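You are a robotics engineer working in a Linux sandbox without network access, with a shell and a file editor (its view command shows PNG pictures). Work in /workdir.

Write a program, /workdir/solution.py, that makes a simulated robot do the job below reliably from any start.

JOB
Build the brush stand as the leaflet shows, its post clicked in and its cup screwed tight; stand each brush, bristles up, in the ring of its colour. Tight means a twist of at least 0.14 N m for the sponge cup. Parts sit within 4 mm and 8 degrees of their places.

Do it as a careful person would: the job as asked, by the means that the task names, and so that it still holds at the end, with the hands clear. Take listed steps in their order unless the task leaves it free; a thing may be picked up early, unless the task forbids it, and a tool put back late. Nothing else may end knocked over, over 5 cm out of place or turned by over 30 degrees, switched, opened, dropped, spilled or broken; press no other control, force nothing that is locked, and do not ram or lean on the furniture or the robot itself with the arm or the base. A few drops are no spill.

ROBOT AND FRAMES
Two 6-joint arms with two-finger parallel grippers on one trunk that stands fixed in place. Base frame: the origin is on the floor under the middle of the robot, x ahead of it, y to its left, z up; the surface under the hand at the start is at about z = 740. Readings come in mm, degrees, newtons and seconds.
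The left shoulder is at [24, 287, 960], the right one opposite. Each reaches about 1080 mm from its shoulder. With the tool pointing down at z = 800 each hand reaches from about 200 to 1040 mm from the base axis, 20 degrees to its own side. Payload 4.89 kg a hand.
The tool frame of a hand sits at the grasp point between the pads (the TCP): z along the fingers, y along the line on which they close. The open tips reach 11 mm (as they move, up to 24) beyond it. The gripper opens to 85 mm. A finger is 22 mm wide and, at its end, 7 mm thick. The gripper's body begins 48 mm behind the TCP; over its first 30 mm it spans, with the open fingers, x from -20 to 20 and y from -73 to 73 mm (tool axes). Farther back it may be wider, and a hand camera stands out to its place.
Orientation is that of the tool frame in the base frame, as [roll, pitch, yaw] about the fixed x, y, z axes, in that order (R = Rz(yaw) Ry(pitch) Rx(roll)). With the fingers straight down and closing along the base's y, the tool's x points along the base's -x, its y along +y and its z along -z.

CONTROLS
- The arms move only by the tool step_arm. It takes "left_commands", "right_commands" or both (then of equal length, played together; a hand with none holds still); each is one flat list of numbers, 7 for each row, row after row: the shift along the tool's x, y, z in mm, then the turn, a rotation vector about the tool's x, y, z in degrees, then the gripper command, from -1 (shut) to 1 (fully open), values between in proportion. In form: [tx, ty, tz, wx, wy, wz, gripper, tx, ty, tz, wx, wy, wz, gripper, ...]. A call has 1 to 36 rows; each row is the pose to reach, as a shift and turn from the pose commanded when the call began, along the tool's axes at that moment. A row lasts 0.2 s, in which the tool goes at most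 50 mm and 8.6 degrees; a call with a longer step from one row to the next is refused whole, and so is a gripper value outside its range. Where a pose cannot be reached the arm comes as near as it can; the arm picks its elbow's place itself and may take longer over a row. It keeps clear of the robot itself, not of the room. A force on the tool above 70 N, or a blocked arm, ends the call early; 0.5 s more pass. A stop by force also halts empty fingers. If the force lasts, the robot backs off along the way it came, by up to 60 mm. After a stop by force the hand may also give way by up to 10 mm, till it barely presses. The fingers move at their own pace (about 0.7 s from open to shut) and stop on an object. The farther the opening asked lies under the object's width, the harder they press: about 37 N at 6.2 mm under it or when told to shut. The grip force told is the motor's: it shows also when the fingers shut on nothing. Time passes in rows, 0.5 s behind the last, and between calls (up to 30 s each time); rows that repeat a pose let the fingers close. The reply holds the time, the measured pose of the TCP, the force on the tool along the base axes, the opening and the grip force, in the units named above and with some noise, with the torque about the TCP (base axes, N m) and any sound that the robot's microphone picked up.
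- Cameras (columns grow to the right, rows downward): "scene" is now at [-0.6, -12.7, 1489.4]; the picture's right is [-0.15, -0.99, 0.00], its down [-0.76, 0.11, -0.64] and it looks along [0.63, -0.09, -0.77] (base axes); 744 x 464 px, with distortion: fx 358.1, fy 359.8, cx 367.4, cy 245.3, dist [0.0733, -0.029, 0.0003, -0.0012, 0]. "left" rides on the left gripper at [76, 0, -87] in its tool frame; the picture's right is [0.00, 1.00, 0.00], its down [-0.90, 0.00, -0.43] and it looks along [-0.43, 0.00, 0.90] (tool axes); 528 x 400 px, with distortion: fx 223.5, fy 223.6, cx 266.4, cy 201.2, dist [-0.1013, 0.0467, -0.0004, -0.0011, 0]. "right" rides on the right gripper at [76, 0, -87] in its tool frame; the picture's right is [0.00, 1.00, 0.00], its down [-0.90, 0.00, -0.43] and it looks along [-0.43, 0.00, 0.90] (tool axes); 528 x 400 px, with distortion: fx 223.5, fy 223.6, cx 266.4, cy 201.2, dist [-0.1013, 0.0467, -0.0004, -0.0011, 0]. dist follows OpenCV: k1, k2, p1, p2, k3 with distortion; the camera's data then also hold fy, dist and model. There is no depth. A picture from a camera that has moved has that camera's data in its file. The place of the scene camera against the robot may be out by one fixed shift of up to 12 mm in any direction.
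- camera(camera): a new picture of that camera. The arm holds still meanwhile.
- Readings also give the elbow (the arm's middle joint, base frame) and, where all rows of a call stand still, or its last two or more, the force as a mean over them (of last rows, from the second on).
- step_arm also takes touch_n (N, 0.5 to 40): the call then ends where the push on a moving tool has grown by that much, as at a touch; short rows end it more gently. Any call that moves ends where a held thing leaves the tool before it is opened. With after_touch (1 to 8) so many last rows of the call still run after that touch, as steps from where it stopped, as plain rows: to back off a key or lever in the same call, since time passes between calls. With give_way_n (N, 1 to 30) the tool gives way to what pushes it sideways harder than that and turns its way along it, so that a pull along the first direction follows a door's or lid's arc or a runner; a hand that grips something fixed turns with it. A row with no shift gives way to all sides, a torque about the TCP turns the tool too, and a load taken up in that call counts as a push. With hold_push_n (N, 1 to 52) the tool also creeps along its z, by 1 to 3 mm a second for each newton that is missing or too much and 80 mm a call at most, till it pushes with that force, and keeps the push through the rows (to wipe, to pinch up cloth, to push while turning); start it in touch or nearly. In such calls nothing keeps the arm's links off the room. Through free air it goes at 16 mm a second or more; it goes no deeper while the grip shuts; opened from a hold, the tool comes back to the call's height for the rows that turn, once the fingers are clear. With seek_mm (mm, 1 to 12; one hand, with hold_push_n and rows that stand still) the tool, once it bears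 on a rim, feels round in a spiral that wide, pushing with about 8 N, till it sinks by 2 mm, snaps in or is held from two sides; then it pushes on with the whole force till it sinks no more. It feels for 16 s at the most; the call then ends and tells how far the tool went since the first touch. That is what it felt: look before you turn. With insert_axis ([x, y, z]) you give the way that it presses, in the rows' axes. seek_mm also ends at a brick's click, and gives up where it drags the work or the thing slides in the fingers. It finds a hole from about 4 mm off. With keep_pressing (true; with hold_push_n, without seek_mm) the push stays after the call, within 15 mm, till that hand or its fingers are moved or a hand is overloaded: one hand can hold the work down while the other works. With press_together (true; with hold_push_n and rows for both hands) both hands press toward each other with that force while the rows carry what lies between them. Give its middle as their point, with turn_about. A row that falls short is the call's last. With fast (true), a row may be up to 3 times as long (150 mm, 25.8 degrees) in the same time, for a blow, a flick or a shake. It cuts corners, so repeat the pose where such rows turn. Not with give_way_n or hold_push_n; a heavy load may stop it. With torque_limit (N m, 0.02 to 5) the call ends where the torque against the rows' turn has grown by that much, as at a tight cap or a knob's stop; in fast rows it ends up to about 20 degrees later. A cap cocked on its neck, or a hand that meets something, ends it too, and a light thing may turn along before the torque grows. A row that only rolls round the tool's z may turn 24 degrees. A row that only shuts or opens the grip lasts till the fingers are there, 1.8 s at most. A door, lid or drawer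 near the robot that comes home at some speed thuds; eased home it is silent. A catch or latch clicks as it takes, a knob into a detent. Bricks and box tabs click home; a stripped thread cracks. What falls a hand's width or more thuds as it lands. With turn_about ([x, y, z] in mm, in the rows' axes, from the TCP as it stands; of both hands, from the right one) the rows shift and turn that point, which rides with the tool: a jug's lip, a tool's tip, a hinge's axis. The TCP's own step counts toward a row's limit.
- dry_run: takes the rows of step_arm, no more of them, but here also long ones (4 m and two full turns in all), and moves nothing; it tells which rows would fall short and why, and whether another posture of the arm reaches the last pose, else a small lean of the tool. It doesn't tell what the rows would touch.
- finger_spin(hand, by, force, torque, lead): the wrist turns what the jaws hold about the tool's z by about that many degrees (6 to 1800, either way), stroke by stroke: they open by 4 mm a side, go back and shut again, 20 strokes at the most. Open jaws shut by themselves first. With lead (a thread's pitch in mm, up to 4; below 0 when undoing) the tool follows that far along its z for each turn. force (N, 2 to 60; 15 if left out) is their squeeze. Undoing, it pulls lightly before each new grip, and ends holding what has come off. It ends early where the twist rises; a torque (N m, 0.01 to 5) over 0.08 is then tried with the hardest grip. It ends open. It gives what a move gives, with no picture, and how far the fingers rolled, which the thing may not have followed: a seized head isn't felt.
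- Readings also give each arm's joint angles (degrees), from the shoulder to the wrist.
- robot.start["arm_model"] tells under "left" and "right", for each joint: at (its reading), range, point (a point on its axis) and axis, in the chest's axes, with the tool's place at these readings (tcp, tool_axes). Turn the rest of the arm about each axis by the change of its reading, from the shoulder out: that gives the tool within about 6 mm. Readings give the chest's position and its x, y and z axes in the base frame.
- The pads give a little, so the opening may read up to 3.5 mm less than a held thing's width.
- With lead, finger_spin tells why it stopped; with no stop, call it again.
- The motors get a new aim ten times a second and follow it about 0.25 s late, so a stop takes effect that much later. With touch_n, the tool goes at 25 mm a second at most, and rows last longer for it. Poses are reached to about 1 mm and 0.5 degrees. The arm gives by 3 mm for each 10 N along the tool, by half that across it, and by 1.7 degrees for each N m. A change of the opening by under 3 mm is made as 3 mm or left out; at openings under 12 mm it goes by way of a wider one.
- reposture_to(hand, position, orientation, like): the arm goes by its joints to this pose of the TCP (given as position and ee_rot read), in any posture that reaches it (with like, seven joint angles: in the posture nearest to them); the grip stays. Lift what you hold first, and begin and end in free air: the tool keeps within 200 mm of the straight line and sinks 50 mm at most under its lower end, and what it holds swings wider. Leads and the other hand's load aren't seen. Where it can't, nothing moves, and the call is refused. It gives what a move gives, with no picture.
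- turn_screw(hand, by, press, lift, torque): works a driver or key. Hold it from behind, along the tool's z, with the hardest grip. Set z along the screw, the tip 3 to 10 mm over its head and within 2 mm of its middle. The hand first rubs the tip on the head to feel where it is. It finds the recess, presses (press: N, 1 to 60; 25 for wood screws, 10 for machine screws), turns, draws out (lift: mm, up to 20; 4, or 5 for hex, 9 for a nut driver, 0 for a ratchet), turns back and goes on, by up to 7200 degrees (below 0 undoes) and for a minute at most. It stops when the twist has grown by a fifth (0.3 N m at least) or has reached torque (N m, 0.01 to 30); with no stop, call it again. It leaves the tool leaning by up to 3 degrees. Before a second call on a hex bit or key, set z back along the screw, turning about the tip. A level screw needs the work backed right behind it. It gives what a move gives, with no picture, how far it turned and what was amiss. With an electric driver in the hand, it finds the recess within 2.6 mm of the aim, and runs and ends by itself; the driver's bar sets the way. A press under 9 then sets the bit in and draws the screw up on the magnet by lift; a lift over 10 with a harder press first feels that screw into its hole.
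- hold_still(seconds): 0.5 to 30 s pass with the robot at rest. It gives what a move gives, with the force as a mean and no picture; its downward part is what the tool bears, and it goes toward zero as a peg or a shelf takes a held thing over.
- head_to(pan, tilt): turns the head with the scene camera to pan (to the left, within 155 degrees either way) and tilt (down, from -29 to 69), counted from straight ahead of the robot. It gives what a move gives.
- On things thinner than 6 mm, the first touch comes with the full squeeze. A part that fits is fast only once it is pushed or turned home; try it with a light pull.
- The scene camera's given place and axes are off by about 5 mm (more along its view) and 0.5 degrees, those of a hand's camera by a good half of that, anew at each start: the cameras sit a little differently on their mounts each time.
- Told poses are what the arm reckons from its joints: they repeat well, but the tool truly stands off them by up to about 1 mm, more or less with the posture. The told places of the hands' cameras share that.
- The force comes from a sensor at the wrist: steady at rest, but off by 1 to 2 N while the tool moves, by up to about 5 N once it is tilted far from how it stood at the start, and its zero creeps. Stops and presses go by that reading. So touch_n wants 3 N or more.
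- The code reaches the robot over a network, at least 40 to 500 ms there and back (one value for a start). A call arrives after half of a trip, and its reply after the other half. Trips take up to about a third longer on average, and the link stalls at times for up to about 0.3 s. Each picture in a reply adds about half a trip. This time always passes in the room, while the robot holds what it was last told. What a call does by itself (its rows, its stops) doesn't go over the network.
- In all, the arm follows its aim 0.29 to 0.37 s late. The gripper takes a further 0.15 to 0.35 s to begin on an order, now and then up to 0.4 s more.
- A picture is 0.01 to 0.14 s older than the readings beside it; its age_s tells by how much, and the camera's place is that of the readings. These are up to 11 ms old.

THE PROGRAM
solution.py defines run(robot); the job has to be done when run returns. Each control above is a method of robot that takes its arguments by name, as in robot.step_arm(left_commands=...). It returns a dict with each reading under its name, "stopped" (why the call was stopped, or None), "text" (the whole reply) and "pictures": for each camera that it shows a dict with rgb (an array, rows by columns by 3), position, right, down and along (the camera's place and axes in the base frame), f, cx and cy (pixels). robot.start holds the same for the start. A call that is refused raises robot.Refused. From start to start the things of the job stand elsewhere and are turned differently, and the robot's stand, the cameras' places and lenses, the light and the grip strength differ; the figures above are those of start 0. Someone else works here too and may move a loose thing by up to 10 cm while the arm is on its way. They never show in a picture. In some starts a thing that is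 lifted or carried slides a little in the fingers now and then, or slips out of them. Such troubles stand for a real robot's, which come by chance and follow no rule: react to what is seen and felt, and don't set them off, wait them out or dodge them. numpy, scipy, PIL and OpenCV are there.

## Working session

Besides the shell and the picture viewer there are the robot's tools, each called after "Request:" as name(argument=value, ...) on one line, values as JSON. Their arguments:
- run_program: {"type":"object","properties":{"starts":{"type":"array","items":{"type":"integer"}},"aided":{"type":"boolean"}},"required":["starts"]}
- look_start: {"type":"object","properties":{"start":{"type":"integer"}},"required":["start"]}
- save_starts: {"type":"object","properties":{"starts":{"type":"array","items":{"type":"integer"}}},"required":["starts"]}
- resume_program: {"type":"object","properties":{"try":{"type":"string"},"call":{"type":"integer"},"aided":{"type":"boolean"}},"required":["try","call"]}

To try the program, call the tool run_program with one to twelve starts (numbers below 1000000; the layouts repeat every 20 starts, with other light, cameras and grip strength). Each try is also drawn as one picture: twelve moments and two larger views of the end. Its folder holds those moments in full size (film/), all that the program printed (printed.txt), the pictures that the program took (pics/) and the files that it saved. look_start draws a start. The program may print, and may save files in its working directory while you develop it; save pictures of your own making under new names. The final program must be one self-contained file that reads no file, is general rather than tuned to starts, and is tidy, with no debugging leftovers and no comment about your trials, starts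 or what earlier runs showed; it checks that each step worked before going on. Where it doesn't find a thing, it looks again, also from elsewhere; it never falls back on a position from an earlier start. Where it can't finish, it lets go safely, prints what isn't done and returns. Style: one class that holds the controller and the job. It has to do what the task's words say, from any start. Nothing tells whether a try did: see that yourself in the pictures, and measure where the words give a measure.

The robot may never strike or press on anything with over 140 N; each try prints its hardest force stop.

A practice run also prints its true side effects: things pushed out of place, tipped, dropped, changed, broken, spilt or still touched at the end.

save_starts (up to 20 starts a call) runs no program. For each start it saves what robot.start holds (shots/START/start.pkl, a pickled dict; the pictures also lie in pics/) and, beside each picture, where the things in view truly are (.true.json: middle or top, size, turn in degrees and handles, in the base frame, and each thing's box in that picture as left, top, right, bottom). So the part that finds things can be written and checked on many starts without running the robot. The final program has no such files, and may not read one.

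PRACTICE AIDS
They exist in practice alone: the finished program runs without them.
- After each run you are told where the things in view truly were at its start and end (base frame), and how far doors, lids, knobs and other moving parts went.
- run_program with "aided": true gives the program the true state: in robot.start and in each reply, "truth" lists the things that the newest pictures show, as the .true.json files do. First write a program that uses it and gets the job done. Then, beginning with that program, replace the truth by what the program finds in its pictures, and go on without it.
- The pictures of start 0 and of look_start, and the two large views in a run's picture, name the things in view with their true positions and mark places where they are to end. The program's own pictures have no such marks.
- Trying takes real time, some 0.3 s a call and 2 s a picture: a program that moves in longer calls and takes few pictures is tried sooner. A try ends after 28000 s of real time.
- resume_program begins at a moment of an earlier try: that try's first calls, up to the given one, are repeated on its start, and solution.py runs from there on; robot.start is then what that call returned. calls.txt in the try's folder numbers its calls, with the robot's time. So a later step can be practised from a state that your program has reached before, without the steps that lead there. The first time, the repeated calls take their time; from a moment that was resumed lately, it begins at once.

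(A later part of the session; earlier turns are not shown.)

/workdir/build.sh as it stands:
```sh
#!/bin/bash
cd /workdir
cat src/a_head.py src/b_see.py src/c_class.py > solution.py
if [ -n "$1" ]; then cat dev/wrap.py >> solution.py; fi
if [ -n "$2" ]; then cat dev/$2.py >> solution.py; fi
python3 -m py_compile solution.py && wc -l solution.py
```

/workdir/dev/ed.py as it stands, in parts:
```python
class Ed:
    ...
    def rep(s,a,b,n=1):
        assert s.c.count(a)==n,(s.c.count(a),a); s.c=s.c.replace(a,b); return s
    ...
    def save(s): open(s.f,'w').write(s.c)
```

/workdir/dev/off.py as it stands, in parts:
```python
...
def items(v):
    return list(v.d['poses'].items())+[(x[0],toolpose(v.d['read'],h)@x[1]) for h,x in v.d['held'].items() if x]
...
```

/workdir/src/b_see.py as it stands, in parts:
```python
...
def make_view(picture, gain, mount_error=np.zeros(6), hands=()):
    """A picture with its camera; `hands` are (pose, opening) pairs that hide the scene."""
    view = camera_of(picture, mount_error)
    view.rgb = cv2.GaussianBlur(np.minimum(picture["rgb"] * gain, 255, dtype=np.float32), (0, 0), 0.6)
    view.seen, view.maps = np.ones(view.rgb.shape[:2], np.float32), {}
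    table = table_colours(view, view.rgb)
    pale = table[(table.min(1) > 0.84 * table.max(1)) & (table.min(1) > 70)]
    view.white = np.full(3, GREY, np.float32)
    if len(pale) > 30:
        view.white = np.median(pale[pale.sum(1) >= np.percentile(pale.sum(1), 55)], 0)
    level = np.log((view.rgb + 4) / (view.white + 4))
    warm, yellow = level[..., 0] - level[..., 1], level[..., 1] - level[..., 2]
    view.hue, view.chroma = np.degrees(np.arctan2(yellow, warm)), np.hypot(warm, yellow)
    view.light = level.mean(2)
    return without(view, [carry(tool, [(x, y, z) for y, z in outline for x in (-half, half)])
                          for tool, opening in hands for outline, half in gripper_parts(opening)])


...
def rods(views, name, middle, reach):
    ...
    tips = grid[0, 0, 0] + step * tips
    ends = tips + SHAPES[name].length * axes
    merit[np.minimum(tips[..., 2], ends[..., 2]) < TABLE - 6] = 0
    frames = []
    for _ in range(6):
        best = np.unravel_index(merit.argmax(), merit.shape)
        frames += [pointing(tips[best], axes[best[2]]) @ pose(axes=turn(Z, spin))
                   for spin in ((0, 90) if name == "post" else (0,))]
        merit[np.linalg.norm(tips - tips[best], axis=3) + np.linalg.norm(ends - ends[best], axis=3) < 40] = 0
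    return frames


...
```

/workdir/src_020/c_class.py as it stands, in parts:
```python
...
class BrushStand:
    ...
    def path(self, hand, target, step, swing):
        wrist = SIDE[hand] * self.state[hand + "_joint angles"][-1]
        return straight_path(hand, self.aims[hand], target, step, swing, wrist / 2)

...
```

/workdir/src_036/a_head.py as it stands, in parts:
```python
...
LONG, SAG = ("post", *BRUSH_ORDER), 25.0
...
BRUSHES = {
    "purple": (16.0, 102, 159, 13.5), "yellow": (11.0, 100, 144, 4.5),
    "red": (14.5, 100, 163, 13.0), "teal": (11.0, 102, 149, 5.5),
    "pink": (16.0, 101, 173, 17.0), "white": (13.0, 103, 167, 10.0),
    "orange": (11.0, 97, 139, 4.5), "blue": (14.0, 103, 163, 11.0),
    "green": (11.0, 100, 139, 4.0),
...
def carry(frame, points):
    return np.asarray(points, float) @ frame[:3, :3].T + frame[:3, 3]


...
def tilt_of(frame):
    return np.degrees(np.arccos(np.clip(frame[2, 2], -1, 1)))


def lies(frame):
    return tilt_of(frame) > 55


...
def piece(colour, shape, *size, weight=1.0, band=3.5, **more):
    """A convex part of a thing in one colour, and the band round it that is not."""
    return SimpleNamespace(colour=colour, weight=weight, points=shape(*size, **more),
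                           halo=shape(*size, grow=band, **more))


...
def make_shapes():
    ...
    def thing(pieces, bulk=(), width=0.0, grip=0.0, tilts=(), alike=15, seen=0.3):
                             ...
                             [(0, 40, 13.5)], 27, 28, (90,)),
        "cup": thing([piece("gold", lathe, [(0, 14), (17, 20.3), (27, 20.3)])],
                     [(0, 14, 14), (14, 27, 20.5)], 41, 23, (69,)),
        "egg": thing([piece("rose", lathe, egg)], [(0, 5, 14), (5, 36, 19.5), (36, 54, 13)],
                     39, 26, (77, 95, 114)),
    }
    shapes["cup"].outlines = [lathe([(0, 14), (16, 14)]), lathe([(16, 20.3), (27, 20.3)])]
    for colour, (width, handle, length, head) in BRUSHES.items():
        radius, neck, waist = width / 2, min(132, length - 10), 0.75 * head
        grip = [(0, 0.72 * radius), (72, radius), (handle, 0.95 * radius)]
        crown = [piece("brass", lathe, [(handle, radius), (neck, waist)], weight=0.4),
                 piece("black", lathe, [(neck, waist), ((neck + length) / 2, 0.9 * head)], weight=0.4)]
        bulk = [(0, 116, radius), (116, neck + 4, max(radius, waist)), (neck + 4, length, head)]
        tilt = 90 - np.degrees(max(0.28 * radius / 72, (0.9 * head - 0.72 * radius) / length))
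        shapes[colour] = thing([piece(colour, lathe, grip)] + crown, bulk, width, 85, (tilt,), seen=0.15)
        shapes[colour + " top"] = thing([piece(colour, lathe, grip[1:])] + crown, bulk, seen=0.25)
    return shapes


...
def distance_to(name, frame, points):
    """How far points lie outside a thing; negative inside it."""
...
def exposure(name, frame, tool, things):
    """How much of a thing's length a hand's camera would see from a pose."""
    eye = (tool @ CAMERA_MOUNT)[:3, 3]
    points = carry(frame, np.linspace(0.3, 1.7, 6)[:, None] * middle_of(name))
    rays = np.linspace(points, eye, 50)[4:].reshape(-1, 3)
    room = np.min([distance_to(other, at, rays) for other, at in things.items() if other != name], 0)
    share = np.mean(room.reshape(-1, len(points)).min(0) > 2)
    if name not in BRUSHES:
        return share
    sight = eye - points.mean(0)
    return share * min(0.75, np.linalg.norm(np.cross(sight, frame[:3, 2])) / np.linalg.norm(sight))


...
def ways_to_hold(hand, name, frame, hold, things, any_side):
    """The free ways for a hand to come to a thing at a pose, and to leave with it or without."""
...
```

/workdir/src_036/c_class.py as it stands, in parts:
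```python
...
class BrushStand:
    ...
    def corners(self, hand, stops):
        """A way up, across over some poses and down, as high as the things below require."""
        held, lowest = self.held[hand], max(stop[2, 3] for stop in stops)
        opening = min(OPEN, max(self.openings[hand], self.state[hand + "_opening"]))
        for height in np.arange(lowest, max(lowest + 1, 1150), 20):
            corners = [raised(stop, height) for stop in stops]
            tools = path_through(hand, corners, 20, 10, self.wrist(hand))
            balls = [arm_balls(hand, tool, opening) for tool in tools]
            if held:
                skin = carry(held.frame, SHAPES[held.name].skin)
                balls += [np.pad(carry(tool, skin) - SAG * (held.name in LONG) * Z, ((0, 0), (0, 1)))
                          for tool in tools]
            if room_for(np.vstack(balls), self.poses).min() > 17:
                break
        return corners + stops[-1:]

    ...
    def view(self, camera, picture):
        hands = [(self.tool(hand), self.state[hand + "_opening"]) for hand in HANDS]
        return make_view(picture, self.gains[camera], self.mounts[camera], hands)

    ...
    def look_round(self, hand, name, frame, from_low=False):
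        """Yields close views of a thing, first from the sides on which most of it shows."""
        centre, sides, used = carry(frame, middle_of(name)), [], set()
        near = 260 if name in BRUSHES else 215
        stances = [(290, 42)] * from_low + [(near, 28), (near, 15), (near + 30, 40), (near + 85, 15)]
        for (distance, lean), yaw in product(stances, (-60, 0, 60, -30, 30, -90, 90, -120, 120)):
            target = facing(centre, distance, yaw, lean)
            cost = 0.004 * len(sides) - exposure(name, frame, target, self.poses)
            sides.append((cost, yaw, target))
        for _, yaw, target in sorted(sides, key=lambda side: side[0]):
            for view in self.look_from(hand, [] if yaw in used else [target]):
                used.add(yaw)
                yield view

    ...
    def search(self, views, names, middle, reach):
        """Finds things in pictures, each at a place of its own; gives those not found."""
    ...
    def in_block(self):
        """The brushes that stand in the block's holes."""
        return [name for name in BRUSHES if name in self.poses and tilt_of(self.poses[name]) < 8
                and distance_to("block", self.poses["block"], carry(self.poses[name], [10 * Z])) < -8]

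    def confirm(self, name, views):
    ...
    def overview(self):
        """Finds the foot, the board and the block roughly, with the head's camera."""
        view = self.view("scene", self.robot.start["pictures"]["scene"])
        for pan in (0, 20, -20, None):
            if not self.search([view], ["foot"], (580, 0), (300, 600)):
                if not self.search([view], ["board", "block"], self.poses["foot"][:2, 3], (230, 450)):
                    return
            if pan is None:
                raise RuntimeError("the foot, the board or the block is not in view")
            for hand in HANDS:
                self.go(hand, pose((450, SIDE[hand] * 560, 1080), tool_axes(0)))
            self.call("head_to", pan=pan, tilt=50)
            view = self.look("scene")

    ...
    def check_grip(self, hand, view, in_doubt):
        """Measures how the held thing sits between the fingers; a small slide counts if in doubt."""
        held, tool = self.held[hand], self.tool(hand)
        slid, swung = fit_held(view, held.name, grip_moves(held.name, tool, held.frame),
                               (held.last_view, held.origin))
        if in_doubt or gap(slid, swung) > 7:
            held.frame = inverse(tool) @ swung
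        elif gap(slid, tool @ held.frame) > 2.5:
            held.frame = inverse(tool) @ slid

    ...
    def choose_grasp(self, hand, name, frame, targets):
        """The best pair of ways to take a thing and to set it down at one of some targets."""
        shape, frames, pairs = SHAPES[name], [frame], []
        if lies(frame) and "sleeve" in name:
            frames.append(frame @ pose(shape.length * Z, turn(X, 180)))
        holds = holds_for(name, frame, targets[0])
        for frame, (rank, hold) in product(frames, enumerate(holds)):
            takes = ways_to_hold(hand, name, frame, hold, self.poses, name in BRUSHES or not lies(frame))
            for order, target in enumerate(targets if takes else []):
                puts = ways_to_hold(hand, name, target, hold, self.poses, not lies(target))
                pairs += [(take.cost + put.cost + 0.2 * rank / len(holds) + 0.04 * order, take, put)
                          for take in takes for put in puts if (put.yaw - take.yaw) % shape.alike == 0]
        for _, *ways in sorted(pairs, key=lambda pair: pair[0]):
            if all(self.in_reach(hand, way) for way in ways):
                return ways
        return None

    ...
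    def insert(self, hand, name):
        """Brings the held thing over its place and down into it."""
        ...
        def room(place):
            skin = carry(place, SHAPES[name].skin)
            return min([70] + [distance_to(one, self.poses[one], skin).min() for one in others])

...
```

```bash
cd /workdir && ./build.sh && awk 'length>100{print FILENAME": "FNR": "length}' src/*.py; python3 -m pyflakes solution.py 2>&1 | head; python3 - <<'E'
import re,ast
s=open('solution.py').read()
t=ast.parse(s)
names=[n.name for n in ast.walk(t) if isinstance(n,ast.FunctionDef)]+[x.id for n in t.body if isinstance(n,ast.Assign) for tt in n.targets for x in ast.walk(tt) if isinstance(x,ast.Name)]
for n in names:
    c=len(re.findall(r'\b'+n+r'\b',s))
    if c<2: print('unused',n)
E
cat dev/e12.py; ls runs | sed 's/_start.*//' | uniq -c | tail -15; df -h /workdir | tail -1
```

```text
1855 solution.py
src/a_head.py: 302: 103
src/a_head.py: 305: 105
src/a_head.py: 410: 101
src/b_see.py: 62: 102
src/b_see.py: 421: 109
src/c_class.py: 113: 101
src/c_class.py: 183: 101
src/c_class.py: 336: 102
src/c_class.py: 371: 102
src/c_class.py: 447: 101
src/c_class.py: 495: 105
src/c_class.py: 499: 103
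python3.13: No module named pyflakes
unused __init__
# drop experiment: DROPS brushes are let go in mid carry
RECOVER = True
NDROP = 2
def _experiment(job):
    rng = np.random.default_rng(int(job.robot.start['pictures']['scene']['rgb'].sum()) % 100000)
    drops = {n: int(rng.integers(2, 17)) for n in rng.choice(BRUSH_ORDER, NDROP, replace=False)}
    st = SimpleNamespace(rows=0)
    play0, persist0 = job.play, job.persist
    def play(hand, poses, **o):
        held = job.held[hand]
        if held and held.name in drops and job.tag.startswith('insert'):
            k = drops[held.name] - st.rows; st.rows += len(poses)
            if k < len(poses) or o:
                k = max(0, min(k, len(poses) - 1)); drops.pop(held.name); st.rows = 0
                rows = job.commands(hand, poses + [poses[-1]] * 3)
                for i in range(k, len(poses) + 3): rows[hand + '_commands'][7 * i + 6] = -0.2
                job.call('step_arm', **rows); job.aims[hand] = job.tool(hand)
                job.say('DROP', held.name, 'tip at', (poses[k] @ held.frame)[:3, 3])
                st.at = (poses[k] @ held.frame)[:3, 3]
                return play0(hand, [job.aims[hand]] * 2)
        return play0(hand, poses, **o)
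    job.play = play
    def persist(hand, name):
        if RECOVER or name not in drops: return persist0(hand, name)
        try: job.install(hand, name)
        except RuntimeError as e:
            if name in drops:
                job.say('other trouble', e); drops.pop(name); job.recover(hand, name, False); return persist0(hand, name)
            job.get_clear(hand); n0 = job.n + 1
            job.sweep(hand, st.at)
            key = [k for k in job.truth if k.startswith(name + ' ')][0]; t, when = job.truth[key]
            c = np.array(t['centre'])
            job.look_from(hand, [facing(c, 260, yaw, 25) for yaw in (-60, 0, 60)])
            t, when = job.truth[key]
            job.say('LANDED', name, n0, job.n, t, 'age %.0f' % (job.state['t'] - when))
            print(name, 'from', (st.at - job.poses['foot'][:3, 3]).round(), 'to', (np.array(t['centre']) - job.poses['foot'][:3, 3]).round(), 'tilt', t['tilt'])
            job.done.append(name); job.poses[name] = pose()
    job.persist = persist
    if RECOVER: return job.run()
    job.survey()
    for hand, names in (("left", PARTS), ("right", BRUSH_ORDER)):
        for name in names: job.persist(hand, name)
        job.park(hand)
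      4 017
      1 018
      1 019
      8 020
     12 021
      1 022
     10 023
      8 024
      8 025
     12 026
     12 027
      8 028
     12 029
     12 035
      8 036
/dev/vda        252G   13G   69G  16% /
```

```bash
cd /workdir && cat > /tmp/p1.py <<'E'
import sys; sys.path.insert(0,'dev')
from ed import Ed
a=Ed('src/a_head.py')
a.rep('''        radius, neck, waist = width / 2, min(132, length - 10), 0.75 * head
        grip = [(0, 0.72 * radius), (72, radius), (handle, 0.95 * radius)]
        crown = [piece("brass", lathe, [(handle, radius), (neck, waist)], weight=0.4),
                 piece("black", lathe, [(neck, waist), ((neck + length) / 2, 0.9 * head)], weight=0.4)]
''','''        radius, neck, waist = width / 2, min(132, length - 10), 0.75 * head
        grip = [(0, 0.72 * radius), (72, radius), (handle, 0.95 * radius)]
        bristles = [(neck, waist), ((neck + length) / 2, 0.9 * head)]
        crown = [piece("brass", lathe, [(handle, radius), (neck, waist)], weight=0.4),
                 piece("black", lathe, bristles, weight=0.4)]
''')
a.rep('''        shapes[colour] = thing([piece(colour, lathe, grip)] + crown, bulk, width, 85, (tilt,), seen=0.15)
''','''        shapes[colour] = thing([piece(colour, lathe, grip)] + crown, bulk, width, 85, (tilt,),
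                               seen=0.15)
''')
a.rep('''    room = np.min([distance_to(other, at, rays) for other, at in things.items() if other != name], 0)
    share = np.mean(room.reshape(-1, len(points)).min(0) > 2)
''','''    rooms = [distance_to(other, at, rays) for other, at in things.items() if other != name]
    share = np.mean(np.reshape(rooms, (-1, len(points))).min(0) > 2)
''')
a.save()
b=Ed('src/b_see.py')
b.rep('''    view.rgb = cv2.GaussianBlur(np.minimum(picture["rgb"] * gain, 255, dtype=np.float32), (0, 0), 0.6)
''','''    evened = np.minimum(picture["rgb"] * gain, 255, dtype=np.float32)
    view.rgb = cv2.GaussianBlur(evened, (0, 0), 0.6)
''')
b.rep('''        merit[np.linalg.norm(tips - tips[best], axis=3) + np.linalg.norm(ends - ends[best], axis=3) < 40] = 0
''','''        merit[sum(np.linalg.norm(at - at[best], axis=3) for at in (tips, ends)) < 40] = 0
''')
b.save()
c=Ed('src/c_class.py')
c.rep('''                balls += [np.pad(carry(tool, skin) - SAG * (held.name in LONG) * Z, ((0, 0), (0, 1)))
                          for tool in tools]
''','''                sag = SAG * Z * (held.name in LONG)
                balls += [np.pad(carry(tool, skin) - sag, ((0, 0), (0, 1))) for tool in tools]
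''')
c.rep('''        stances = [(290, 42)] * from_low + [(near, 28), (near, 15), (near + 30, 40), (near + 85, 15)]
''','''        stances = [(290, 42)] * from_low
        stances += [(near, 28), (near, 15), (near + 30, 40), (near + 85, 15)]
''')
c.rep('''        return [name for name in BRUSHES if name in self.poses and tilt_of(self.poses[name]) < 8
                and distance_to("block", self.poses["block"], carry(self.poses[name], [10 * Z])) < -8]
''','''        block = self.poses["block"]
        return [name for name in BRUSHES if name in self.poses and tilt_of(self.poses[name]) < 8
                and distance_to("block", block, carry(self.poses[name], [10 * Z])) < -8]
''')
c.rep('''                if not self.search([view], ["board", "block"], self.poses["foot"][:2, 3], (230, 450)):
                    return
''','''                middle = self.poses["foot"][:2, 3]
                if not self.search([view], ["board", "block"], middle, (230, 450)):
                    return
''')
c.rep('''        """Measures how the held thing sits between the fingers; a small slide counts if in doubt."""
''','''        """Measures how the held thing sits between the fingers; a small swing counts in doubt."""
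''')
c.rep('''            takes = ways_to_hold(hand, name, frame, hold, self.poses, name in BRUSHES or not lies(frame))
''','''            any_side = name in BRUSHES or not lies(frame)
            takes = ways_to_hold(hand, name, frame, hold, self.poses, any_side)
''')
c.rep('''                pairs += [(take.cost + put.cost + 0.2 * rank / len(holds) + 0.04 * order, take, put)
                          for take in takes for put in puts if (put.yaw - take.yaw) % shape.alike == 0]
''','''                pairs += [(take.cost + put.cost + 0.2 * rank / len(holds) + 0.04 * order, take, put)
                          for take, put in product(takes, puts)
                          if (put.yaw - take.yaw) % shape.alike == 0]
''')
c.save()
E
python3 /tmp/p1.py && ./build.sh && awk 'length>100{print FILENAME": "FNR": "length}' src/*.py
```

```text
1863 solution.py
```

Request:
run_program(starts=[1000,1001,1002,1003,1004,1005,1006,1007,1008,1009,1010,1011], aided=false)

```text
start 1000: the program ran to its end; ended at 962 s after 592 calls; force stops 0; side effects: none; picture: runs/037_start1000/film.png
truly, at the start (base frame, mm): black sleeve middle [475.0, 265.0, 774.0], turned -143.0 degrees; guide disc middle [630.0, 183.0, 766.0], turned -90.0 degrees; gold sleeve middle [521.0, 113.0, 776.0], turned -90.0 degrees; blending egg middle [463.0, 113.0, 783.0], turned -90.0 degrees; pink powder brush middle [650.0, -292.0, 832.0], turned -86.0 degrees; teal crease brush middle [496.0, -242.0, 820.0], turned -86.0 degrees; red blush brush middle [571.0, -237.0, 828.0], turned -86.0 degrees; yellow shadow brush middle [504.0, -362.0, 818.0], turned -86.0 degrees; purple buffing brush middle [579.0, -357.0, 826.0], turned -86.0 degrees; green brow brush middle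 [575.0, -297.0, 816.0], turned -86.0 degrees; blue contour brush middle [654.0, -352.0, 828.0], turned -86.0 degrees; orange smudge brush middle [500.0, -302.0, 816.0], turned -86.0 degrees; white highlight brush middle [645.0, -232.0, 830.0], turned -86.0 degrees; gold post middle [525.0, 261.0, 805.0], turned -90.0 degrees; sponge cup middle [495.0, 178.0, 769.0], turned -90.0 degrees; parts board middle [578.0, 183.0, 748.0], turned -90.0 degrees
truly, at the end (base frame, mm): guide disc middle [576.0, -51.0, 808.0], turned -90.0 degrees; gold sleeve middle [572.0, -51.0, 838.0], turned -91.0 degrees; blending egg middle [571.0, -51.0, 905.0], turned -105.0 degrees; pink powder brush middle [515.0, -30.0, 832.0], turned -49.0 degrees; teal crease brush middle [542.0, 2.0, 820.0], turned -87.0 degrees; red blush brush middle [582.0, 8.0, 828.0], turned -35.0 degrees; yellow shadow brush middle [617.0, -12.0, 818.0], turned 152.0 degrees; purple buffing brush middle [631.0, -50.0, 826.0], turned -57.0 degrees; green brow brush middle [617.0, -89.0, 816.0], turned -41.0 degrees; blue contour brush middle [582.0, -109.0, 828.0], turned 4.0 degrees; orange smudge brush middle [541.0, -103.0, 816.0], turned 34.0 degrees; white highlight brush middle [515.0, -71.0, 830.0], turned 0.0 degrees; sponge cup middle [572.0, -50.0, 872.0], turned -156.0 degrees; purple pyjama shorts middle [610.0, -911.0, 773.0], its own corners (two of the hem, then the upper outer ends) [[559.0, -902.0, 741.0], [566.0, -1022.0, 741.0], [674.0, -1034.0, 745.0], [700.0, -885.0, 743.0]], the middle of its top edge [629.0, -989.0, 741.0], 18% lying open; brush block middle [574.0, -297.0, 758.0], turned -86.0 degrees; parts board middle [578.0, 183.0, 748.0], turned -90.0 degrees
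The stand is built and every brush stands in its ring.

start 1001: the program ran to its end; ended at 1073 s after 608 calls; force stops 0; side effects: none; picture: runs/037_start1001/film.png
truly, at the start (base frame, mm): black sleeve middle [446.0, 270.0, 774.0], turned 137.0 degrees; guide disc middle [634.0, 233.0, 766.0], turned -91.0 degrees; gold sleeve middle [495.0, 239.0, 776.0], turned 170.0 degrees; blending egg middle [466.0, 167.0, 783.0], turned -91.0 degrees; pink powder brush middle [620.0, -222.0, 832.0], turned -85.0 degrees; teal crease brush middle [465.0, -175.0, 820.0], turned -85.0 degrees; red blush brush middle [540.0, -169.0, 828.0], turned -85.0 degrees; yellow shadow brush middle [475.0, -294.0, 818.0], turned -85.0 degrees; purple buffing brush middle [550.0, -288.0, 826.0], turned -85.0 degrees; green brow brush middle [545.0, -228.0, 816.0], turned -85.0 degrees; blue contour brush middle [625.0, -282.0, 828.0], turned -85.0 degrees; orange smudge brush middle [470.0, -235.0, 816.0], turned -85.0 degrees; white highlight brush middle [615.0, -162.0, 830.0], turned -85.0 degrees; gold post middle [531.0, 313.0, 805.0], turned -91.0 degrees; sponge cup middle [440.0, 365.0, 758.0], turned 44.0 degrees; parts board middle [582.0, 234.0, 748.0], turned -91.0 degrees
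truly, at the end (base frame, mm): guide disc middle [576.0, 1.0, 808.0], turned -90.0 degrees; gold sleeve middle [572.0, 1.0, 838.0], turned 126.0 degrees; blending egg middle [572.0, 2.0, 905.0], turned -107.0 degrees; pink powder brush middle [516.0, 21.0, 832.0], turned -41.0 degrees; teal crease brush middle [542.0, 53.0, 820.0], turned -88.0 degrees; red blush brush middle [583.0, 60.0, 828.0], turned -39.0 degrees; yellow shadow brush middle [619.0, 40.0, 818.0], turned 141.0 degrees; purple buffing brush middle [633.0, 0.0, 826.0], turned -58.0 degrees; green brow brush middle [618.0, -38.0, 816.0], turned -40.0 degrees; blue contour brush middle [583.0, -58.0, 828.0], turned 4.0 degrees; orange smudge brush middle [541.0, -50.0, 816.0], turned 15.0 degrees; white highlight brush middle [516.0, -19.0, 830.0], turned 3.0 degrees; sponge cup middle [572.0, 1.0, 872.0], turned -86.0 degrees; purple pyjama shorts middle [610.0, -861.0, 773.0], its own corners (two of the hem, then the upper outer ends) [[559.0, -852.0, 741.0], [566.0, -972.0, 741.0], [674.0, -984.0, 745.0], [700.0, -835.0, 743.0]], the middle of its top edge [629.0, -939.0, 741.0], 18% lying open; brush block middle [545.0, -229.0, 758.0], turned -85.0 degrees; parts board middle [582.0, 234.0, 748.0], turned -91.0 degrees
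The stand is built and every brush stands in its ring.

start 1002: the program ran to its end; ended at 988 s after 654 calls; force stops 0; side effects: none; picture: runs/037_start1002/film.png
truly, at the start (base frame, mm): black sleeve middle [416.0, 342.0, 774.0], turned -166.0 degrees; guide disc middle [586.0, 260.0, 766.0], turned -88.0 degrees; gold sleeve middle [397.0, 244.0, 776.0], turned 68.0 degrees; blending egg middle [420.0, 185.0, 783.0], turned -88.0 degrees; pink powder brush middle [590.0, -223.0, 832.0], turned -87.0 degrees; teal crease brush middle [437.0, -171.0, 820.0], turned -87.0 degrees; red blush brush middle [512.0, -167.0, 828.0], turned -87.0 degrees; yellow shadow brush middle [444.0, -291.0, 818.0], turned -87.0 degrees; purple buffing brush middle [519.0, -287.0, 826.0], turned -87.0 degrees; green brow brush middle [515.0, -227.0, 816.0], turned -87.0 degrees; blue contour brush middle [594.0, -282.0, 828.0], turned -87.0 degrees; orange smudge brush middle [440.0, -231.0, 816.0], turned -87.0 degrees; white highlight brush middle [587.0, -163.0, 830.0], turned -87.0 degrees; gold post middle [479.0, 335.0, 805.0], turned -88.0 degrees; sponge cup middle [451.0, 251.0, 769.0], turned -88.0 degrees; brush block middle [515.0, -227.0, 758.0], turned -87.0 degrees
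truly, at the end (base frame, mm): guide disc middle [526.0, 0.0, 808.0], turned -90.0 degrees; gold sleeve middle [522.0, 0.0, 838.0], turned 69.0 degrees; blending egg middle [522.0, 0.0, 905.0], turned -104.0 degrees; pink powder brush middle [465.0, 20.0, 832.0], turned -42.0 degrees; teal crease brush middle [492.0, 52.0, 820.0], turned -88.0 degrees; red blush brush middle [532.0, 59.0, 828.0], turned -41.0 degrees; yellow shadow brush middle [568.0, 39.0, 818.0], turned 152.0 degrees; purple buffing brush middle [582.0, 0.0, 826.0], turned -60.0 degrees; green brow brush middle [567.0, -38.0, 816.0], turned -42.0 degrees; blue contour brush middle [533.0, -59.0, 828.0], turned 3.0 degrees; orange smudge brush middle [491.0, -52.0, 816.0], turned 34.0 degrees; white highlight brush middle [466.0, -21.0, 830.0], turned 3.0 degrees; sponge cup middle [521.0, 0.0, 872.0], turned -128.0 degrees; purple pyjama shorts middle [560.0, -861.0, 773.0], its own corners (two of the hem, then the upper outer ends) [[509.0, -853.0, 741.0], [515.0, -972.0, 741.0], [624.0, -985.0, 745.0], [649.0, -835.0, 743.0]], the middle of its top edge [578.0, -940.0, 741.0], 18% lying open; parts board middle [534.0, 258.0, 748.0], turned -88.0 degrees; brush block middle [515.0, -227.0, 758.0], turned -87.0 degrees
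Trouble: the disc is not where it was.
The stand is built and every brush stands in its ring.

start 1003: the program ran to its end; ended at 912 s after 553 calls; force stops 0; side effects: none; picture: runs/037_start1003/film.png
truly, at the start (base frame, mm): black sleeve middle [582.0, 180.0, 774.0], turned -113.0 degrees; guide disc middle [739.0, 256.0, 766.0], turned -99.0 degrees; gold sleeve middle [809.0, 112.0, 776.0], turned 133.0 degrees; blending egg middle [561.0, 120.0, 783.0], turned -90.0 degrees; pink powder brush middle [732.0, -304.0, 832.0], turned -89.0 degrees; teal crease brush middle [581.0, -247.0, 820.0], turned -89.0 degrees; red blush brush middle [656.0, -245.0, 828.0], turned -89.0 degrees; yellow shadow brush middle [583.0, -367.0, 818.0], turned -89.0 degrees; purple buffing brush middle [658.0, -365.0, 826.0], turned -89.0 degrees; green brow brush middle [657.0, -305.0, 816.0], turned -89.0 degrees; blue contour brush middle [733.0, -364.0, 828.0], turned -89.0 degrees; orange smudge brush middle [582.0, -307.0, 816.0], turned -89.0 degrees; white highlight brush middle [731.0, -244.0, 830.0], turned -89.0 degrees; gold post middle [623.0, 268.0, 805.0], turned -90.0 degrees; sponge cup middle [686.0, 119.0, 769.0], turned 69.0 degrees; brush block middle [657.0, -306.0, 758.0], turned -89.0 degrees
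truly, at the end (base frame, mm): guide disc middle [676.0, -49.0, 808.0], turned -91.0 degrees; gold sleeve middle [672.0, -49.0, 838.0], turned 116.0 degrees; blending egg middle [672.0, -48.0, 904.0], turned -108.0 degrees; pink powder brush middle [615.0, -27.0, 832.0], turned -45.0 degrees; teal crease brush middle [643.0, 3.0, 820.0], turned -91.0 degrees; red blush brush middle [684.0, 9.0, 828.0], turned -43.0 degrees; yellow shadow brush middle [719.0, -12.0, 818.0], turned -166.0 degrees; purple buffing brush middle [733.0, -52.0, 826.0], turned -61.0 degrees; green brow brush middle [716.0, -89.0, 816.0], turned -46.0 degrees; blue contour brush middle [682.0, -109.0, 828.0], turned -1.0 degrees; orange smudge brush middle [640.0, -102.0, 816.0], turned 14.0 degrees; white highlight brush middle [615.0, -68.0, 830.0], turned -1.0 degrees; sponge cup middle [672.0, -50.0, 872.0], turned 53.0 degrees; brush block middle [657.0, -306.0, 758.0], turned -89.0 degrees; purple pyjama shorts middle [710.0, -911.0, 773.0], its own corners (two of the hem, then the upper outer ends) [[659.0, -903.0, 741.0], [665.0, -1022.0, 741.0], [774.0, -1035.0, 745.0], [799.0, -885.0, 743.0]], the middle of its top edge [728.0, -990.0, 741.0], 18% lying open; parts board middle [676.0, 190.0, 748.0], turned -90.0 degrees
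The stand is built and every brush stands in its ring.

start 1004: the program ran to its end; ended at 1009 s after 604 calls; force stops 0; side effects: none; picture: runs/037_start1004/film.png
truly, at the start (base frame, mm): black sleeve middle [612.0, 217.0, 774.0], turned -96.0 degrees; guide disc middle [729.0, 198.0, 766.0], turned -87.0 degrees; gold sleeve middle [624.0, 122.0, 776.0], turned -87.0 degrees; blending egg middle [547.0, 183.0, 783.0], turned -72.0 degrees; pink powder brush middle [740.0, -276.0, 832.0], turned -92.0 degrees; teal crease brush middle [591.0, -212.0, 820.0], turned -92.0 degrees; red blush brush middle [666.0, -214.0, 828.0], turned -92.0 degrees; yellow shadow brush middle [588.0, -332.0, 818.0], turned -92.0 degrees; purple buffing brush middle [663.0, -334.0, 826.0], turned -92.0 degrees; green brow brush middle [665.0, -274.0, 816.0], turned -92.0 degrees; blue contour brush middle [738.0, -336.0, 828.0], turned -92.0 degrees; orange smudge brush middle [590.0, -272.0, 816.0], turned -92.0 degrees; white highlight brush middle [741.0, -216.0, 830.0], turned -92.0 degrees; gold post middle [621.0, 270.0, 805.0], turned -87.0 degrees; sponge cup middle [533.0, 316.0, 758.0], turned -165.0 degrees; parts board middle [677.0, 195.0, 748.0], turned -87.0 degrees
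truly, at the end (base frame, mm): guide disc middle [677.0, -49.0, 808.0], turned -93.0 degrees; gold sleeve middle [673.0, -49.0, 838.0], turned -106.0 degrees; blending egg middle [673.0, -48.0, 905.0], turned -90.0 degrees; pink powder brush middle [616.0, -26.0, 832.0], turned -78.0 degrees; teal crease brush middle [644.0, 5.0, 820.0], turned -82.0 degrees; red blush brush middle [685.0, 10.0, 828.0], turned -50.0 degrees; yellow shadow brush middle [720.0, -11.0, 818.0], turned -169.0 degrees; purple buffing brush middle [732.0, -50.0, 826.0], turned -65.0 degrees; green brow brush middle [717.0, -88.0, 816.0], turned -47.0 degrees; blue contour brush middle [681.0, -107.0, 828.0], turned -2.0 degrees; orange smudge brush middle [641.0, -100.0, 816.0], turned 10.0 degrees; white highlight brush middle [615.0, -68.0, 830.0], turned -19.0 degrees; sponge cup middle [673.0, -49.0, 872.0], turned 60.0 degrees; purple pyjama shorts middle [710.0, -911.0, 773.0], its own corners (two of the hem, then the upper outer ends) [[659.0, -903.0, 741.0], [665.0, -1022.0, 741.0], [774.0, -1035.0, 745.0], [799.0, -885.0, 743.0]], the middle of its top edge [728.0, -990.0, 741.0], 18% lying open; parts board middle [677.0, 195.0, 748.0], turned -87.0 degrees; brush block middle [664.0, -274.0, 758.0], turned -92.0 degrees
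The stand is built and every brush stands in its ring.

start 1005: the program ran to its end; ended at 1061 s after 597 calls; force stops 0; side effects: none; picture: runs/037_start1005/film.png
truly, at the start (base frame, mm): black sleeve middle [437.0, 69.0, 774.0], turned 94.0 degrees; guide disc middle [593.0, 247.0, 766.0], turned -14.0 degrees; gold sleeve middle [397.0, 218.0, 776.0], turned -23.0 degrees; blending egg middle [495.0, 58.0, 783.0], turned -53.0 degrees; pink powder brush middle [590.0, -348.0, 832.0], turned -95.0 degrees; teal crease brush middle [445.0, -276.0, 820.0], turned -95.0 degrees; red blush brush middle [520.0, -282.0, 828.0], turned -95.0 degrees; yellow shadow brush middle [435.0, -396.0, 818.0], turned -95.0 degrees; purple buffing brush middle [510.0, -402.0, 826.0], turned -95.0 degrees; green brow brush middle [515.0, -342.0, 816.0], turned -95.0 degrees; blue contour brush middle [585.0, -408.0, 828.0], turned -95.0 degrees; orange smudge brush middle [440.0, -336.0, 816.0], turned -95.0 degrees; white highlight brush middle [595.0, -289.0, 830.0], turned -95.0 degrees; gold post middle [455.0, 206.0, 805.0], turned -81.0 degrees; sponge cup middle [439.0, 119.0, 769.0], turned -81.0 degrees; brush block middle [515.0, -343.0, 758.0], turned -95.0 degrees
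truly, at the end (base frame, mm): guide disc middle [526.0, -99.0, 808.0], turned -90.0 degrees; gold sleeve middle [522.0, -99.0, 838.0], turned -37.0 degrees; blending egg middle [522.0, -99.0, 905.0], turned -54.0 degrees; pink powder brush middle [466.0, -79.0, 832.0], turned -79.0 degrees; teal crease brush middle [492.0, -47.0, 820.0], turned -81.0 degrees; red blush brush middle [532.0, -40.0, 828.0], turned -49.0 degrees; yellow shadow brush middle [568.0, -61.0, 818.0], turned 131.0 degrees; purple buffing brush middle [583.0, -99.0, 826.0], turned -51.0 degrees; green brow brush middle [569.0, -138.0, 816.0], turned 11.0 degrees; blue contour brush middle [533.0, -159.0, 828.0], turned 10.0 degrees; orange smudge brush middle [493.0, -152.0, 816.0], turned 41.0 degrees; white highlight brush middle [466.0, -121.0, 830.0], turned 0.0 degrees; sponge cup middle [522.0, -100.0, 872.0], turned -147.0 degrees; purple pyjama shorts middle [560.0, -961.0, 773.0], its own corners (two of the hem, then the upper outer ends) [[509.0, -952.0, 741.0], [516.0, -1072.0, 741.0], [624.0, -1084.0, 745.0], [650.0, -935.0, 743.0]], the middle of its top edge [579.0, -1039.0, 741.0], 18% lying open; brush block middle [514.0, -343.0, 758.0], turned -95.0 degrees; parts board middle [520.0, 138.0, 748.0], turned -81.0 degrees
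The stand is built and every brush stands in its ring.

start 1006: the program ran to its end; ended at 1092 s after 579 calls; force stops 0; side effects: none; picture: runs/037_start1006/film.png
truly, at the start (base frame, mm): black sleeve middle [456.0, 168.0, 774.0], turned 132.0 degrees; guide disc middle [623.0, 108.0, 766.0], turned -84.0 degrees; gold sleeve middle [438.0, 88.0, 776.0], turned -113.0 degrees; blending egg middle [465.0, 20.0, 783.0], turned -84.0 degrees; pink powder brush middle [642.0, -376.0, 832.0], turned -88.0 degrees; teal crease brush middle [490.0, -321.0, 820.0], turned -88.0 degrees; red blush brush middle [565.0, -319.0, 828.0], turned -88.0 degrees; yellow shadow brush middle [494.0, -441.0, 818.0], turned -88.0 degrees; purple buffing brush middle [569.0, -439.0, 826.0], turned -88.0 degrees; green brow brush middle [567.0, -379.0, 816.0], turned -88.0 degrees; blue contour brush middle [643.0, -436.0, 828.0], turned -88.0 degrees; orange smudge brush middle [492.0, -381.0, 816.0], turned -88.0 degrees; white highlight brush middle [640.0, -316.0, 830.0], turned -88.0 degrees; gold post middle [510.0, 174.0, 805.0], turned -84.0 degrees; sponge cup middle [489.0, 88.0, 769.0], turned -84.0 degrees; brush block middle [566.0, -379.0, 758.0], turned -88.0 degrees
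truly, at the end (base frame, mm): guide disc middle [575.0, -151.0, 808.0], turned -90.0 degrees; gold sleeve middle [570.0, -150.0, 838.0], turned -143.0 degrees; blending egg middle [570.0, -151.0, 904.0], turned -100.0 degrees; pink powder brush middle [514.0, -131.0, 832.0], turned -58.0 degrees; teal crease brush middle [541.0, -99.0, 820.0], turned -74.0 degrees; red blush brush middle [581.0, -92.0, 828.0], turned -41.0 degrees; yellow shadow brush middle [616.0, -112.0, 818.0], turned 151.0 degrees; purple buffing brush middle [632.0, -150.0, 826.0], turned -59.0 degrees; green brow brush middle [616.0, -189.0, 816.0], turned -43.0 degrees; blue contour brush middle [582.0, -211.0, 828.0], turned 17.0 degrees; orange smudge brush middle [541.0, -203.0, 816.0], turned 59.0 degrees; white highlight brush middle [514.0, -172.0, 830.0], turned -13.0 degrees; sponge cup middle [571.0, -150.0, 872.0], turned 153.0 degrees; purple pyjama shorts middle [610.0, -1011.0, 773.0], its own corners (two of the hem, then the upper outer ends) [[559.0, -1003.0, 741.0], [565.0, -1122.0, 741.0], [674.0, -1135.0, 745.0], [699.0, -985.0, 743.0]], the middle of its top edge [628.0, -1090.0, 741.0], 18% lying open; parts board middle [571.0, 102.0, 748.0], turned -84.0 degrees; brush block middle [566.0, -379.0, 758.0], turned -88.0 degrees
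The stand is built and every brush stands in its ring.

start 1007: the program ran to its end; ended at 900 s after 579 calls; force stops 0; side effects: none; picture: runs/037_start1007/film.png
truly, at the start (base frame, mm): black sleeve middle [486.0, 382.0, 774.0], turned -45.0 degrees; guide disc middle [674.0, 319.0, 766.0], turned -81.0 degrees; gold sleeve middle [578.0, 233.0, 776.0], turned -81.0 degrees; blending egg middle [520.0, 224.0, 783.0], turned -81.0 degrees; pink powder brush middle [693.0, -213.0, 832.0], turned -104.0 degrees; teal crease brush middle [561.0, -119.0, 820.0], turned -104.0 degrees; red blush brush middle [634.0, -137.0, 828.0], turned -104.0 degrees; yellow shadow brush middle [533.0, -236.0, 818.0], turned -104.0 degrees; purple buffing brush middle [606.0, -254.0, 826.0], turned -104.0 degrees; green brow brush middle [620.0, -196.0, 816.0], turned -104.0 degrees; blue contour brush middle [679.0, -272.0, 828.0], turned -104.0 degrees; orange smudge brush middle [547.0, -178.0, 816.0], turned -104.0 degrees; white highlight brush middle [707.0, -155.0, 830.0], turned -104.0 degrees; gold post middle [558.0, 380.0, 805.0], turned -81.0 degrees; sponge cup middle [488.0, 315.0, 769.0], turned 125.0 degrees; brush block middle [620.0, -196.0, 758.0], turned -104.0 degrees
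truly, at the end (base frame, mm): guide disc middle [626.0, 51.0, 808.0], turned -90.0 degrees; gold sleeve middle [622.0, 51.0, 838.0], turned -95.0 degrees; blending egg middle [622.0, 51.0, 905.0], turned -83.0 degrees; pink powder brush middle [566.0, 72.0, 832.0], turned -44.0 degrees; teal crease brush middle [592.0, 103.0, 820.0], turned -90.0 degrees; red blush brush middle [632.0, 111.0, 828.0], turned -14.0 degrees; yellow shadow brush middle [668.0, 89.0, 818.0], turned -162.0 degrees; purple buffing brush middle [682.0, 51.0, 826.0], turned -59.0 degrees; green brow brush middle [667.0, 12.0, 816.0], turned -44.0 degrees; blue contour brush middle [632.0, -8.0, 828.0], turned -13.0 degrees; orange smudge brush middle [591.0, -2.0, 816.0], turned -15.0 degrees; white highlight brush middle [566.0, 31.0, 830.0], turned -14.0 degrees; sponge cup middle [622.0, 51.0, 872.0], turned 101.0 degrees; purple pyjama shorts middle [660.0, -811.0, 773.0], its own corners (two of the hem, then the upper outer ends) [[609.0, -803.0, 741.0], [615.0, -922.0, 741.0], [724.0, -935.0, 745.0], [749.0, -785.0, 743.0]], the middle of its top edge [678.0, -890.0, 741.0], 18% lying open; parts board middle [623.0, 311.0, 748.0], turned -81.0 degrees; brush block middle [620.0, -196.0, 758.0], turned -103.0 degrees
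The stand is built and every brush stands in its ring.

start 1008: the program ran to its end; ended at 1411 s after 944 calls; force stops 0; side effects: none; picture: runs/037_start1008/film.png
truly, at the start (base frame, mm): black sleeve middle [505.0, 274.0, 753.0], turned 90.0 degrees; guide disc middle [741.0, 230.0, 766.0], turned 93.0 degrees; gold sleeve middle [546.0, 186.0, 776.0], turned 101.0 degrees; blending egg middle [565.0, 340.0, 783.0], turned 167.0 degrees; pink powder brush middle [745.0, -249.0, 832.0], turned -91.0 degrees; teal crease brush middle [595.0, -188.0, 820.0], turned -91.0 degrees; red blush brush middle [670.0, -188.0, 828.0], turned -91.0 degrees; yellow shadow brush middle [594.0, -308.0, 818.0], turned -91.0 degrees; purple buffing brush middle [669.0, -308.0, 826.0], turned -91.0 degrees; green brow brush middle [670.0, -248.0, 816.0], turned -91.0 degrees; blue contour brush middle [744.0, -309.0, 828.0], turned -91.0 degrees; orange smudge brush middle [595.0, -248.0, 816.0], turned -91.0 degrees; white highlight brush middle [745.0, -189.0, 830.0], turned -91.0 degrees; gold post middle [625.0, 341.0, 805.0], turned -92.0 degrees; sponge cup middle [603.0, 239.0, 769.0], turned -11.0 degrees; brush block middle [669.0, -249.0, 758.0], turned -91.0 degrees
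truly, at the end (base frame, mm): guide disc middle [676.0, 0.0, 808.0], turned -90.0 degrees; gold sleeve middle [672.0, 0.0, 838.0], turned 87.0 degrees; blending egg middle [672.0, 1.0, 905.0], turned 137.0 degrees; pink powder brush middle [616.0, 20.0, 832.0], turned -46.0 degrees; teal crease brush middle [642.0, 51.0, 820.0], turned -91.0 degrees; red blush brush middle [682.0, 59.0, 828.0], turned -45.0 degrees; yellow shadow brush middle [718.0, 38.0, 818.0], turned -150.0 degrees; purple buffing brush middle [733.0, 0.0, 826.0], turned -60.0 degrees; green brow brush middle [718.0, -39.0, 816.0], turned -46.0 degrees; blue contour brush middle [683.0, -60.0, 828.0], turned 0.0 degrees; orange smudge brush middle [643.0, -52.0, 816.0], turned 15.0 degrees; white highlight brush middle [616.0, -21.0, 830.0], turned 0.0 degrees; sponge cup middle [672.0, 0.0, 872.0], turned -37.0 degrees; purple pyjama shorts middle [710.0, -861.0, 773.0], its own corners (two of the hem, then the upper outer ends) [[659.0, -853.0, 741.0], [665.0, -972.0, 741.0], [774.0, -985.0, 745.0], [799.0, -835.0, 743.0]], the middle of its top edge [728.0, -940.0, 741.0], 18% lying open; parts board middle [674.0, 261.0, 748.0], turned -92.0 degrees; brush block middle [669.0, -249.0, 758.0], turned -91.0 degrees
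Trouble: the black sleeve is not where it was.
Trouble: the black sleeve is not where it was.
Trouble: the black sleeve is not where it was.
Trouble: the black sleeve is not where it was.
Trouble: the black sleeve is not where it was.
The stand is built and every brush stands in its ring.

start 1009: the program ran to its end; ended at 1294 s after 715 calls; force stops 0; side effects: none; picture: runs/037_start1009/film.png
truly, at the start (base frame, mm): black sleeve middle [414.0, 255.0, 774.0], turned 85.0 degrees; guide disc middle [589.0, 195.0, 766.0], turned -88.0 degrees; gold sleeve middle [369.0, 232.0, 754.0], turned 81.0 degrees; blending egg middle [424.0, 120.0, 783.0], turned -88.0 degrees; pink powder brush middle [563.0, -288.0, 832.0], turned -90.0 degrees; teal crease brush middle [414.0, -227.0, 820.0], turned -90.0 degrees; red blush brush middle [489.0, -228.0, 828.0], turned -90.0 degrees; yellow shadow brush middle [413.0, -347.0, 818.0], turned -90.0 degrees; purple buffing brush middle [488.0, -348.0, 826.0], turned -90.0 degrees; green brow brush middle [488.0, -288.0, 816.0], turned -90.0 degrees; blue contour brush middle [563.0, -348.0, 828.0], turned -90.0 degrees; orange smudge brush middle [413.0, -287.0, 816.0], turned -90.0 degrees; white highlight brush middle [564.0, -228.0, 830.0], turned -90.0 degrees; gold post middle [481.0, 270.0, 805.0], turned -88.0 degrees; sponge cup middle [454.0, 186.0, 769.0], turned -88.0 degrees; brush block middle [488.0, -288.0, 758.0], turned -90.0 degrees
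truly, at the end (base frame, mm): guide disc middle [525.0, -50.0, 808.0], turned -90.0 degrees; gold sleeve middle [521.0, -50.0, 838.0], turned -25.0 degrees; blending egg middle [520.0, -50.0, 905.0], turned -88.0 degrees; pink powder brush middle [465.0, -29.0, 832.0], turned -46.0 degrees; teal crease brush middle [492.0, 3.0, 820.0], turned -76.0 degrees; red blush brush middle [532.0, 10.0, 828.0], turned -45.0 degrees; yellow shadow brush middle [568.0, -10.0, 818.0], turned 136.0 degrees; purple buffing brush middle [582.0, -49.0, 826.0], turned -60.0 degrees; green brow brush middle [567.0, -88.0, 816.0], turned -46.0 degrees; blue contour brush middle [531.0, -108.0, 828.0], turned 0.0 degrees; orange smudge brush middle [492.0, -101.0, 816.0], turned 46.0 degrees; white highlight brush middle [465.0, -70.0, 830.0], turned 0.0 degrees; sponge cup middle [522.0, -50.0, 872.0], turned -129.0 degrees; purple pyjama shorts middle [560.0, -911.0, 773.0], its own corners (two of the hem, then the upper outer ends) [[509.0, -903.0, 741.0], [515.0, -1022.0, 741.0], [624.0, -1035.0, 745.0], [649.0, -885.0, 743.0]], the middle of its top edge [578.0, -990.0, 741.0], 18% lying open; brush block middle [488.0, -288.0, 758.0], turned -90.0 degrees; parts board middle [537.0, 193.0, 748.0], turned -88.0 degrees
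Trouble: the black sleeve is not where it was.
The stand is built and every brush stands in its ring.

start 1010: the program ran to its end; ended at 1250 s after 892 calls; force stops 0; side effects: none; picture: runs/037_start1010/film.png
truly, at the start (base frame, mm): black sleeve middle [435.0, 218.0, 774.0], turned -16.0 degrees; guide disc middle [581.0, 162.0, 766.0], turned -89.0 degrees; gold sleeve middle [473.0, 90.0, 776.0], turned -89.0 degrees; blending egg middle [334.0, 98.0, 757.0], turned -94.0 degrees; pink powder brush middle [584.0, -343.0, 832.0], turned -96.0 degrees; teal crease brush middle [441.0, -268.0, 820.0], turned -96.0 degrees; red blush brush middle [515.0, -275.0, 828.0], turned -96.0 degrees; yellow shadow brush middle [428.0, -387.0, 818.0], turned -96.0 degrees; purple buffing brush middle [503.0, -395.0, 826.0], turned -96.0 degrees; green brow brush middle [509.0, -335.0, 816.0], turned -96.0 degrees; blue contour brush middle [577.0, -403.0, 828.0], turned -96.0 degrees; orange smudge brush middle [434.0, -327.0, 816.0], turned -96.0 degrees; white highlight brush middle [590.0, -283.0, 830.0], turned -96.0 degrees; gold post middle [474.0, 238.0, 805.0], turned -89.0 degrees; sponge cup middle [446.0, 155.0, 769.0], turned -89.0 degrees; parts board middle [529.0, 161.0, 748.0], turned -89.0 degrees
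truly, at the end (base frame, mm): guide disc middle [526.0, -99.0, 808.0], turned -90.0 degrees; gold sleeve middle [521.0, -99.0, 838.0], turned -89.0 degrees; blending egg middle [522.0, -99.0, 905.0], turned 49.0 degrees; pink powder brush middle [465.0, -78.0, 832.0], turned -81.0 degrees; teal crease brush middle [492.0, -46.0, 820.0], turned -83.0 degrees; red blush brush middle [533.0, -40.0, 828.0], turned -51.0 degrees; yellow shadow brush middle [568.0, -61.0, 818.0], turned 129.0 degrees; purple buffing brush middle [582.0, -98.0, 826.0], turned -52.0 degrees; green brow brush middle [567.0, -138.0, 816.0], turned 9.0 degrees; blue contour brush middle [533.0, -158.0, 828.0], turned 8.0 degrees; orange smudge brush middle [491.0, -151.0, 816.0], turned 39.0 degrees; white highlight brush middle [465.0, -119.0, 830.0], turned -5.0 degrees; sponge cup middle [522.0, -99.0, 872.0], turned 155.0 degrees; purple pyjama shorts middle [560.0, -961.0, 773.0], its own corners (two of the hem, then the upper outer ends) [[509.0, -952.0, 741.0], [516.0, -1072.0, 741.0], [624.0, -1084.0, 745.0], [650.0, -935.0, 743.0]], the middle of its top edge [579.0, -1039.0, 741.0], 18% lying open; parts board middle [529.0, 161.0, 748.0], turned -89.0 degrees; brush block middle [509.0, -335.0, 758.0], turned -96.0 degrees
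Trouble: the black sleeve is not where it was.
Trouble: the cup left the fingers.
Trouble: the cup is not where it was.
The stand is built and every brush stands in its ring.

start 1011: the program ran to its end; ended at 1165 s after 637 calls; force stops 0; side effects: none; picture: runs/037_start1011/film.png
truly, at the start (base frame, mm): black sleeve middle [609.0, 214.0, 774.0], turned -95.0 degrees; guide disc middle [728.0, 190.0, 766.0], turned -90.0 degrees; gold sleeve middle [586.0, 116.0, 776.0], turned 123.0 degrees; blending egg middle [553.0, 172.0, 783.0], turned 71.0 degrees; pink powder brush middle [717.0, -302.0, 832.0], turned -89.0 degrees; teal crease brush middle [566.0, -245.0, 820.0], turned -89.0 degrees; red blush brush middle [641.0, -244.0, 828.0], turned -89.0 degrees; yellow shadow brush middle [568.0, -365.0, 818.0], turned -89.0 degrees; purple buffing brush middle [643.0, -364.0, 826.0], turned -89.0 degrees; green brow brush middle [642.0, -304.0, 816.0], turned -89.0 degrees; blue contour brush middle [718.0, -362.0, 828.0], turned -89.0 degrees; orange smudge brush middle [567.0, -305.0, 816.0], turned -89.0 degrees; white highlight brush middle [716.0, -242.0, 830.0], turned -89.0 degrees; gold post middle [623.0, 268.0, 805.0], turned -90.0 degrees; sponge cup middle [551.0, 291.0, 769.0], turned 58.0 degrees; parts board middle [676.0, 190.0, 748.0], turned -90.0 degrees
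truly, at the end (base frame, mm): guide disc middle [675.0, -50.0, 808.0], turned -90.0 degrees; gold sleeve middle [671.0, -50.0, 838.0], turned 108.0 degrees; blending egg middle [671.0, -51.0, 904.0], turned 55.0 degrees; pink powder brush middle [615.0, -29.0, 832.0], turned -45.0 degrees; teal crease brush middle [642.0, 2.0, 820.0], turned -90.0 degrees; red blush brush middle [682.0, 9.0, 828.0], turned -44.0 degrees; yellow shadow brush middle [717.0, -12.0, 818.0], turned -165.0 degrees; purple buffing brush middle [732.0, -49.0, 826.0], turned -59.0 degrees; green brow brush middle [717.0, -89.0, 816.0], turned -60.0 degrees; blue contour brush middle [681.0, -109.0, 828.0], turned 1.0 degrees; orange smudge brush middle [640.0, -102.0, 816.0], turned 15.0 degrees; white highlight brush middle [615.0, -70.0, 830.0], turned 1.0 degrees; sponge cup middle [672.0, -50.0, 872.0], turned -119.0 degrees; brush block middle [642.0, -304.0, 758.0], turned -89.0 degrees; purple pyjama shorts middle [710.0, -911.0, 773.0], its own corners (two of the hem, then the upper outer ends) [[659.0, -902.0, 741.0], [666.0, -1022.0, 741.0], [774.0, -1034.0, 745.0], [800.0, -885.0, 743.0]], the middle of its top edge [729.0, -989.0, 741.0], 18% lying open; parts board middle [676.0, 190.0, 748.0], turned -90.0 degrees
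Trouble: the gold sleeve is not where it was.
The stand is built and every brush stands in its ring.
```

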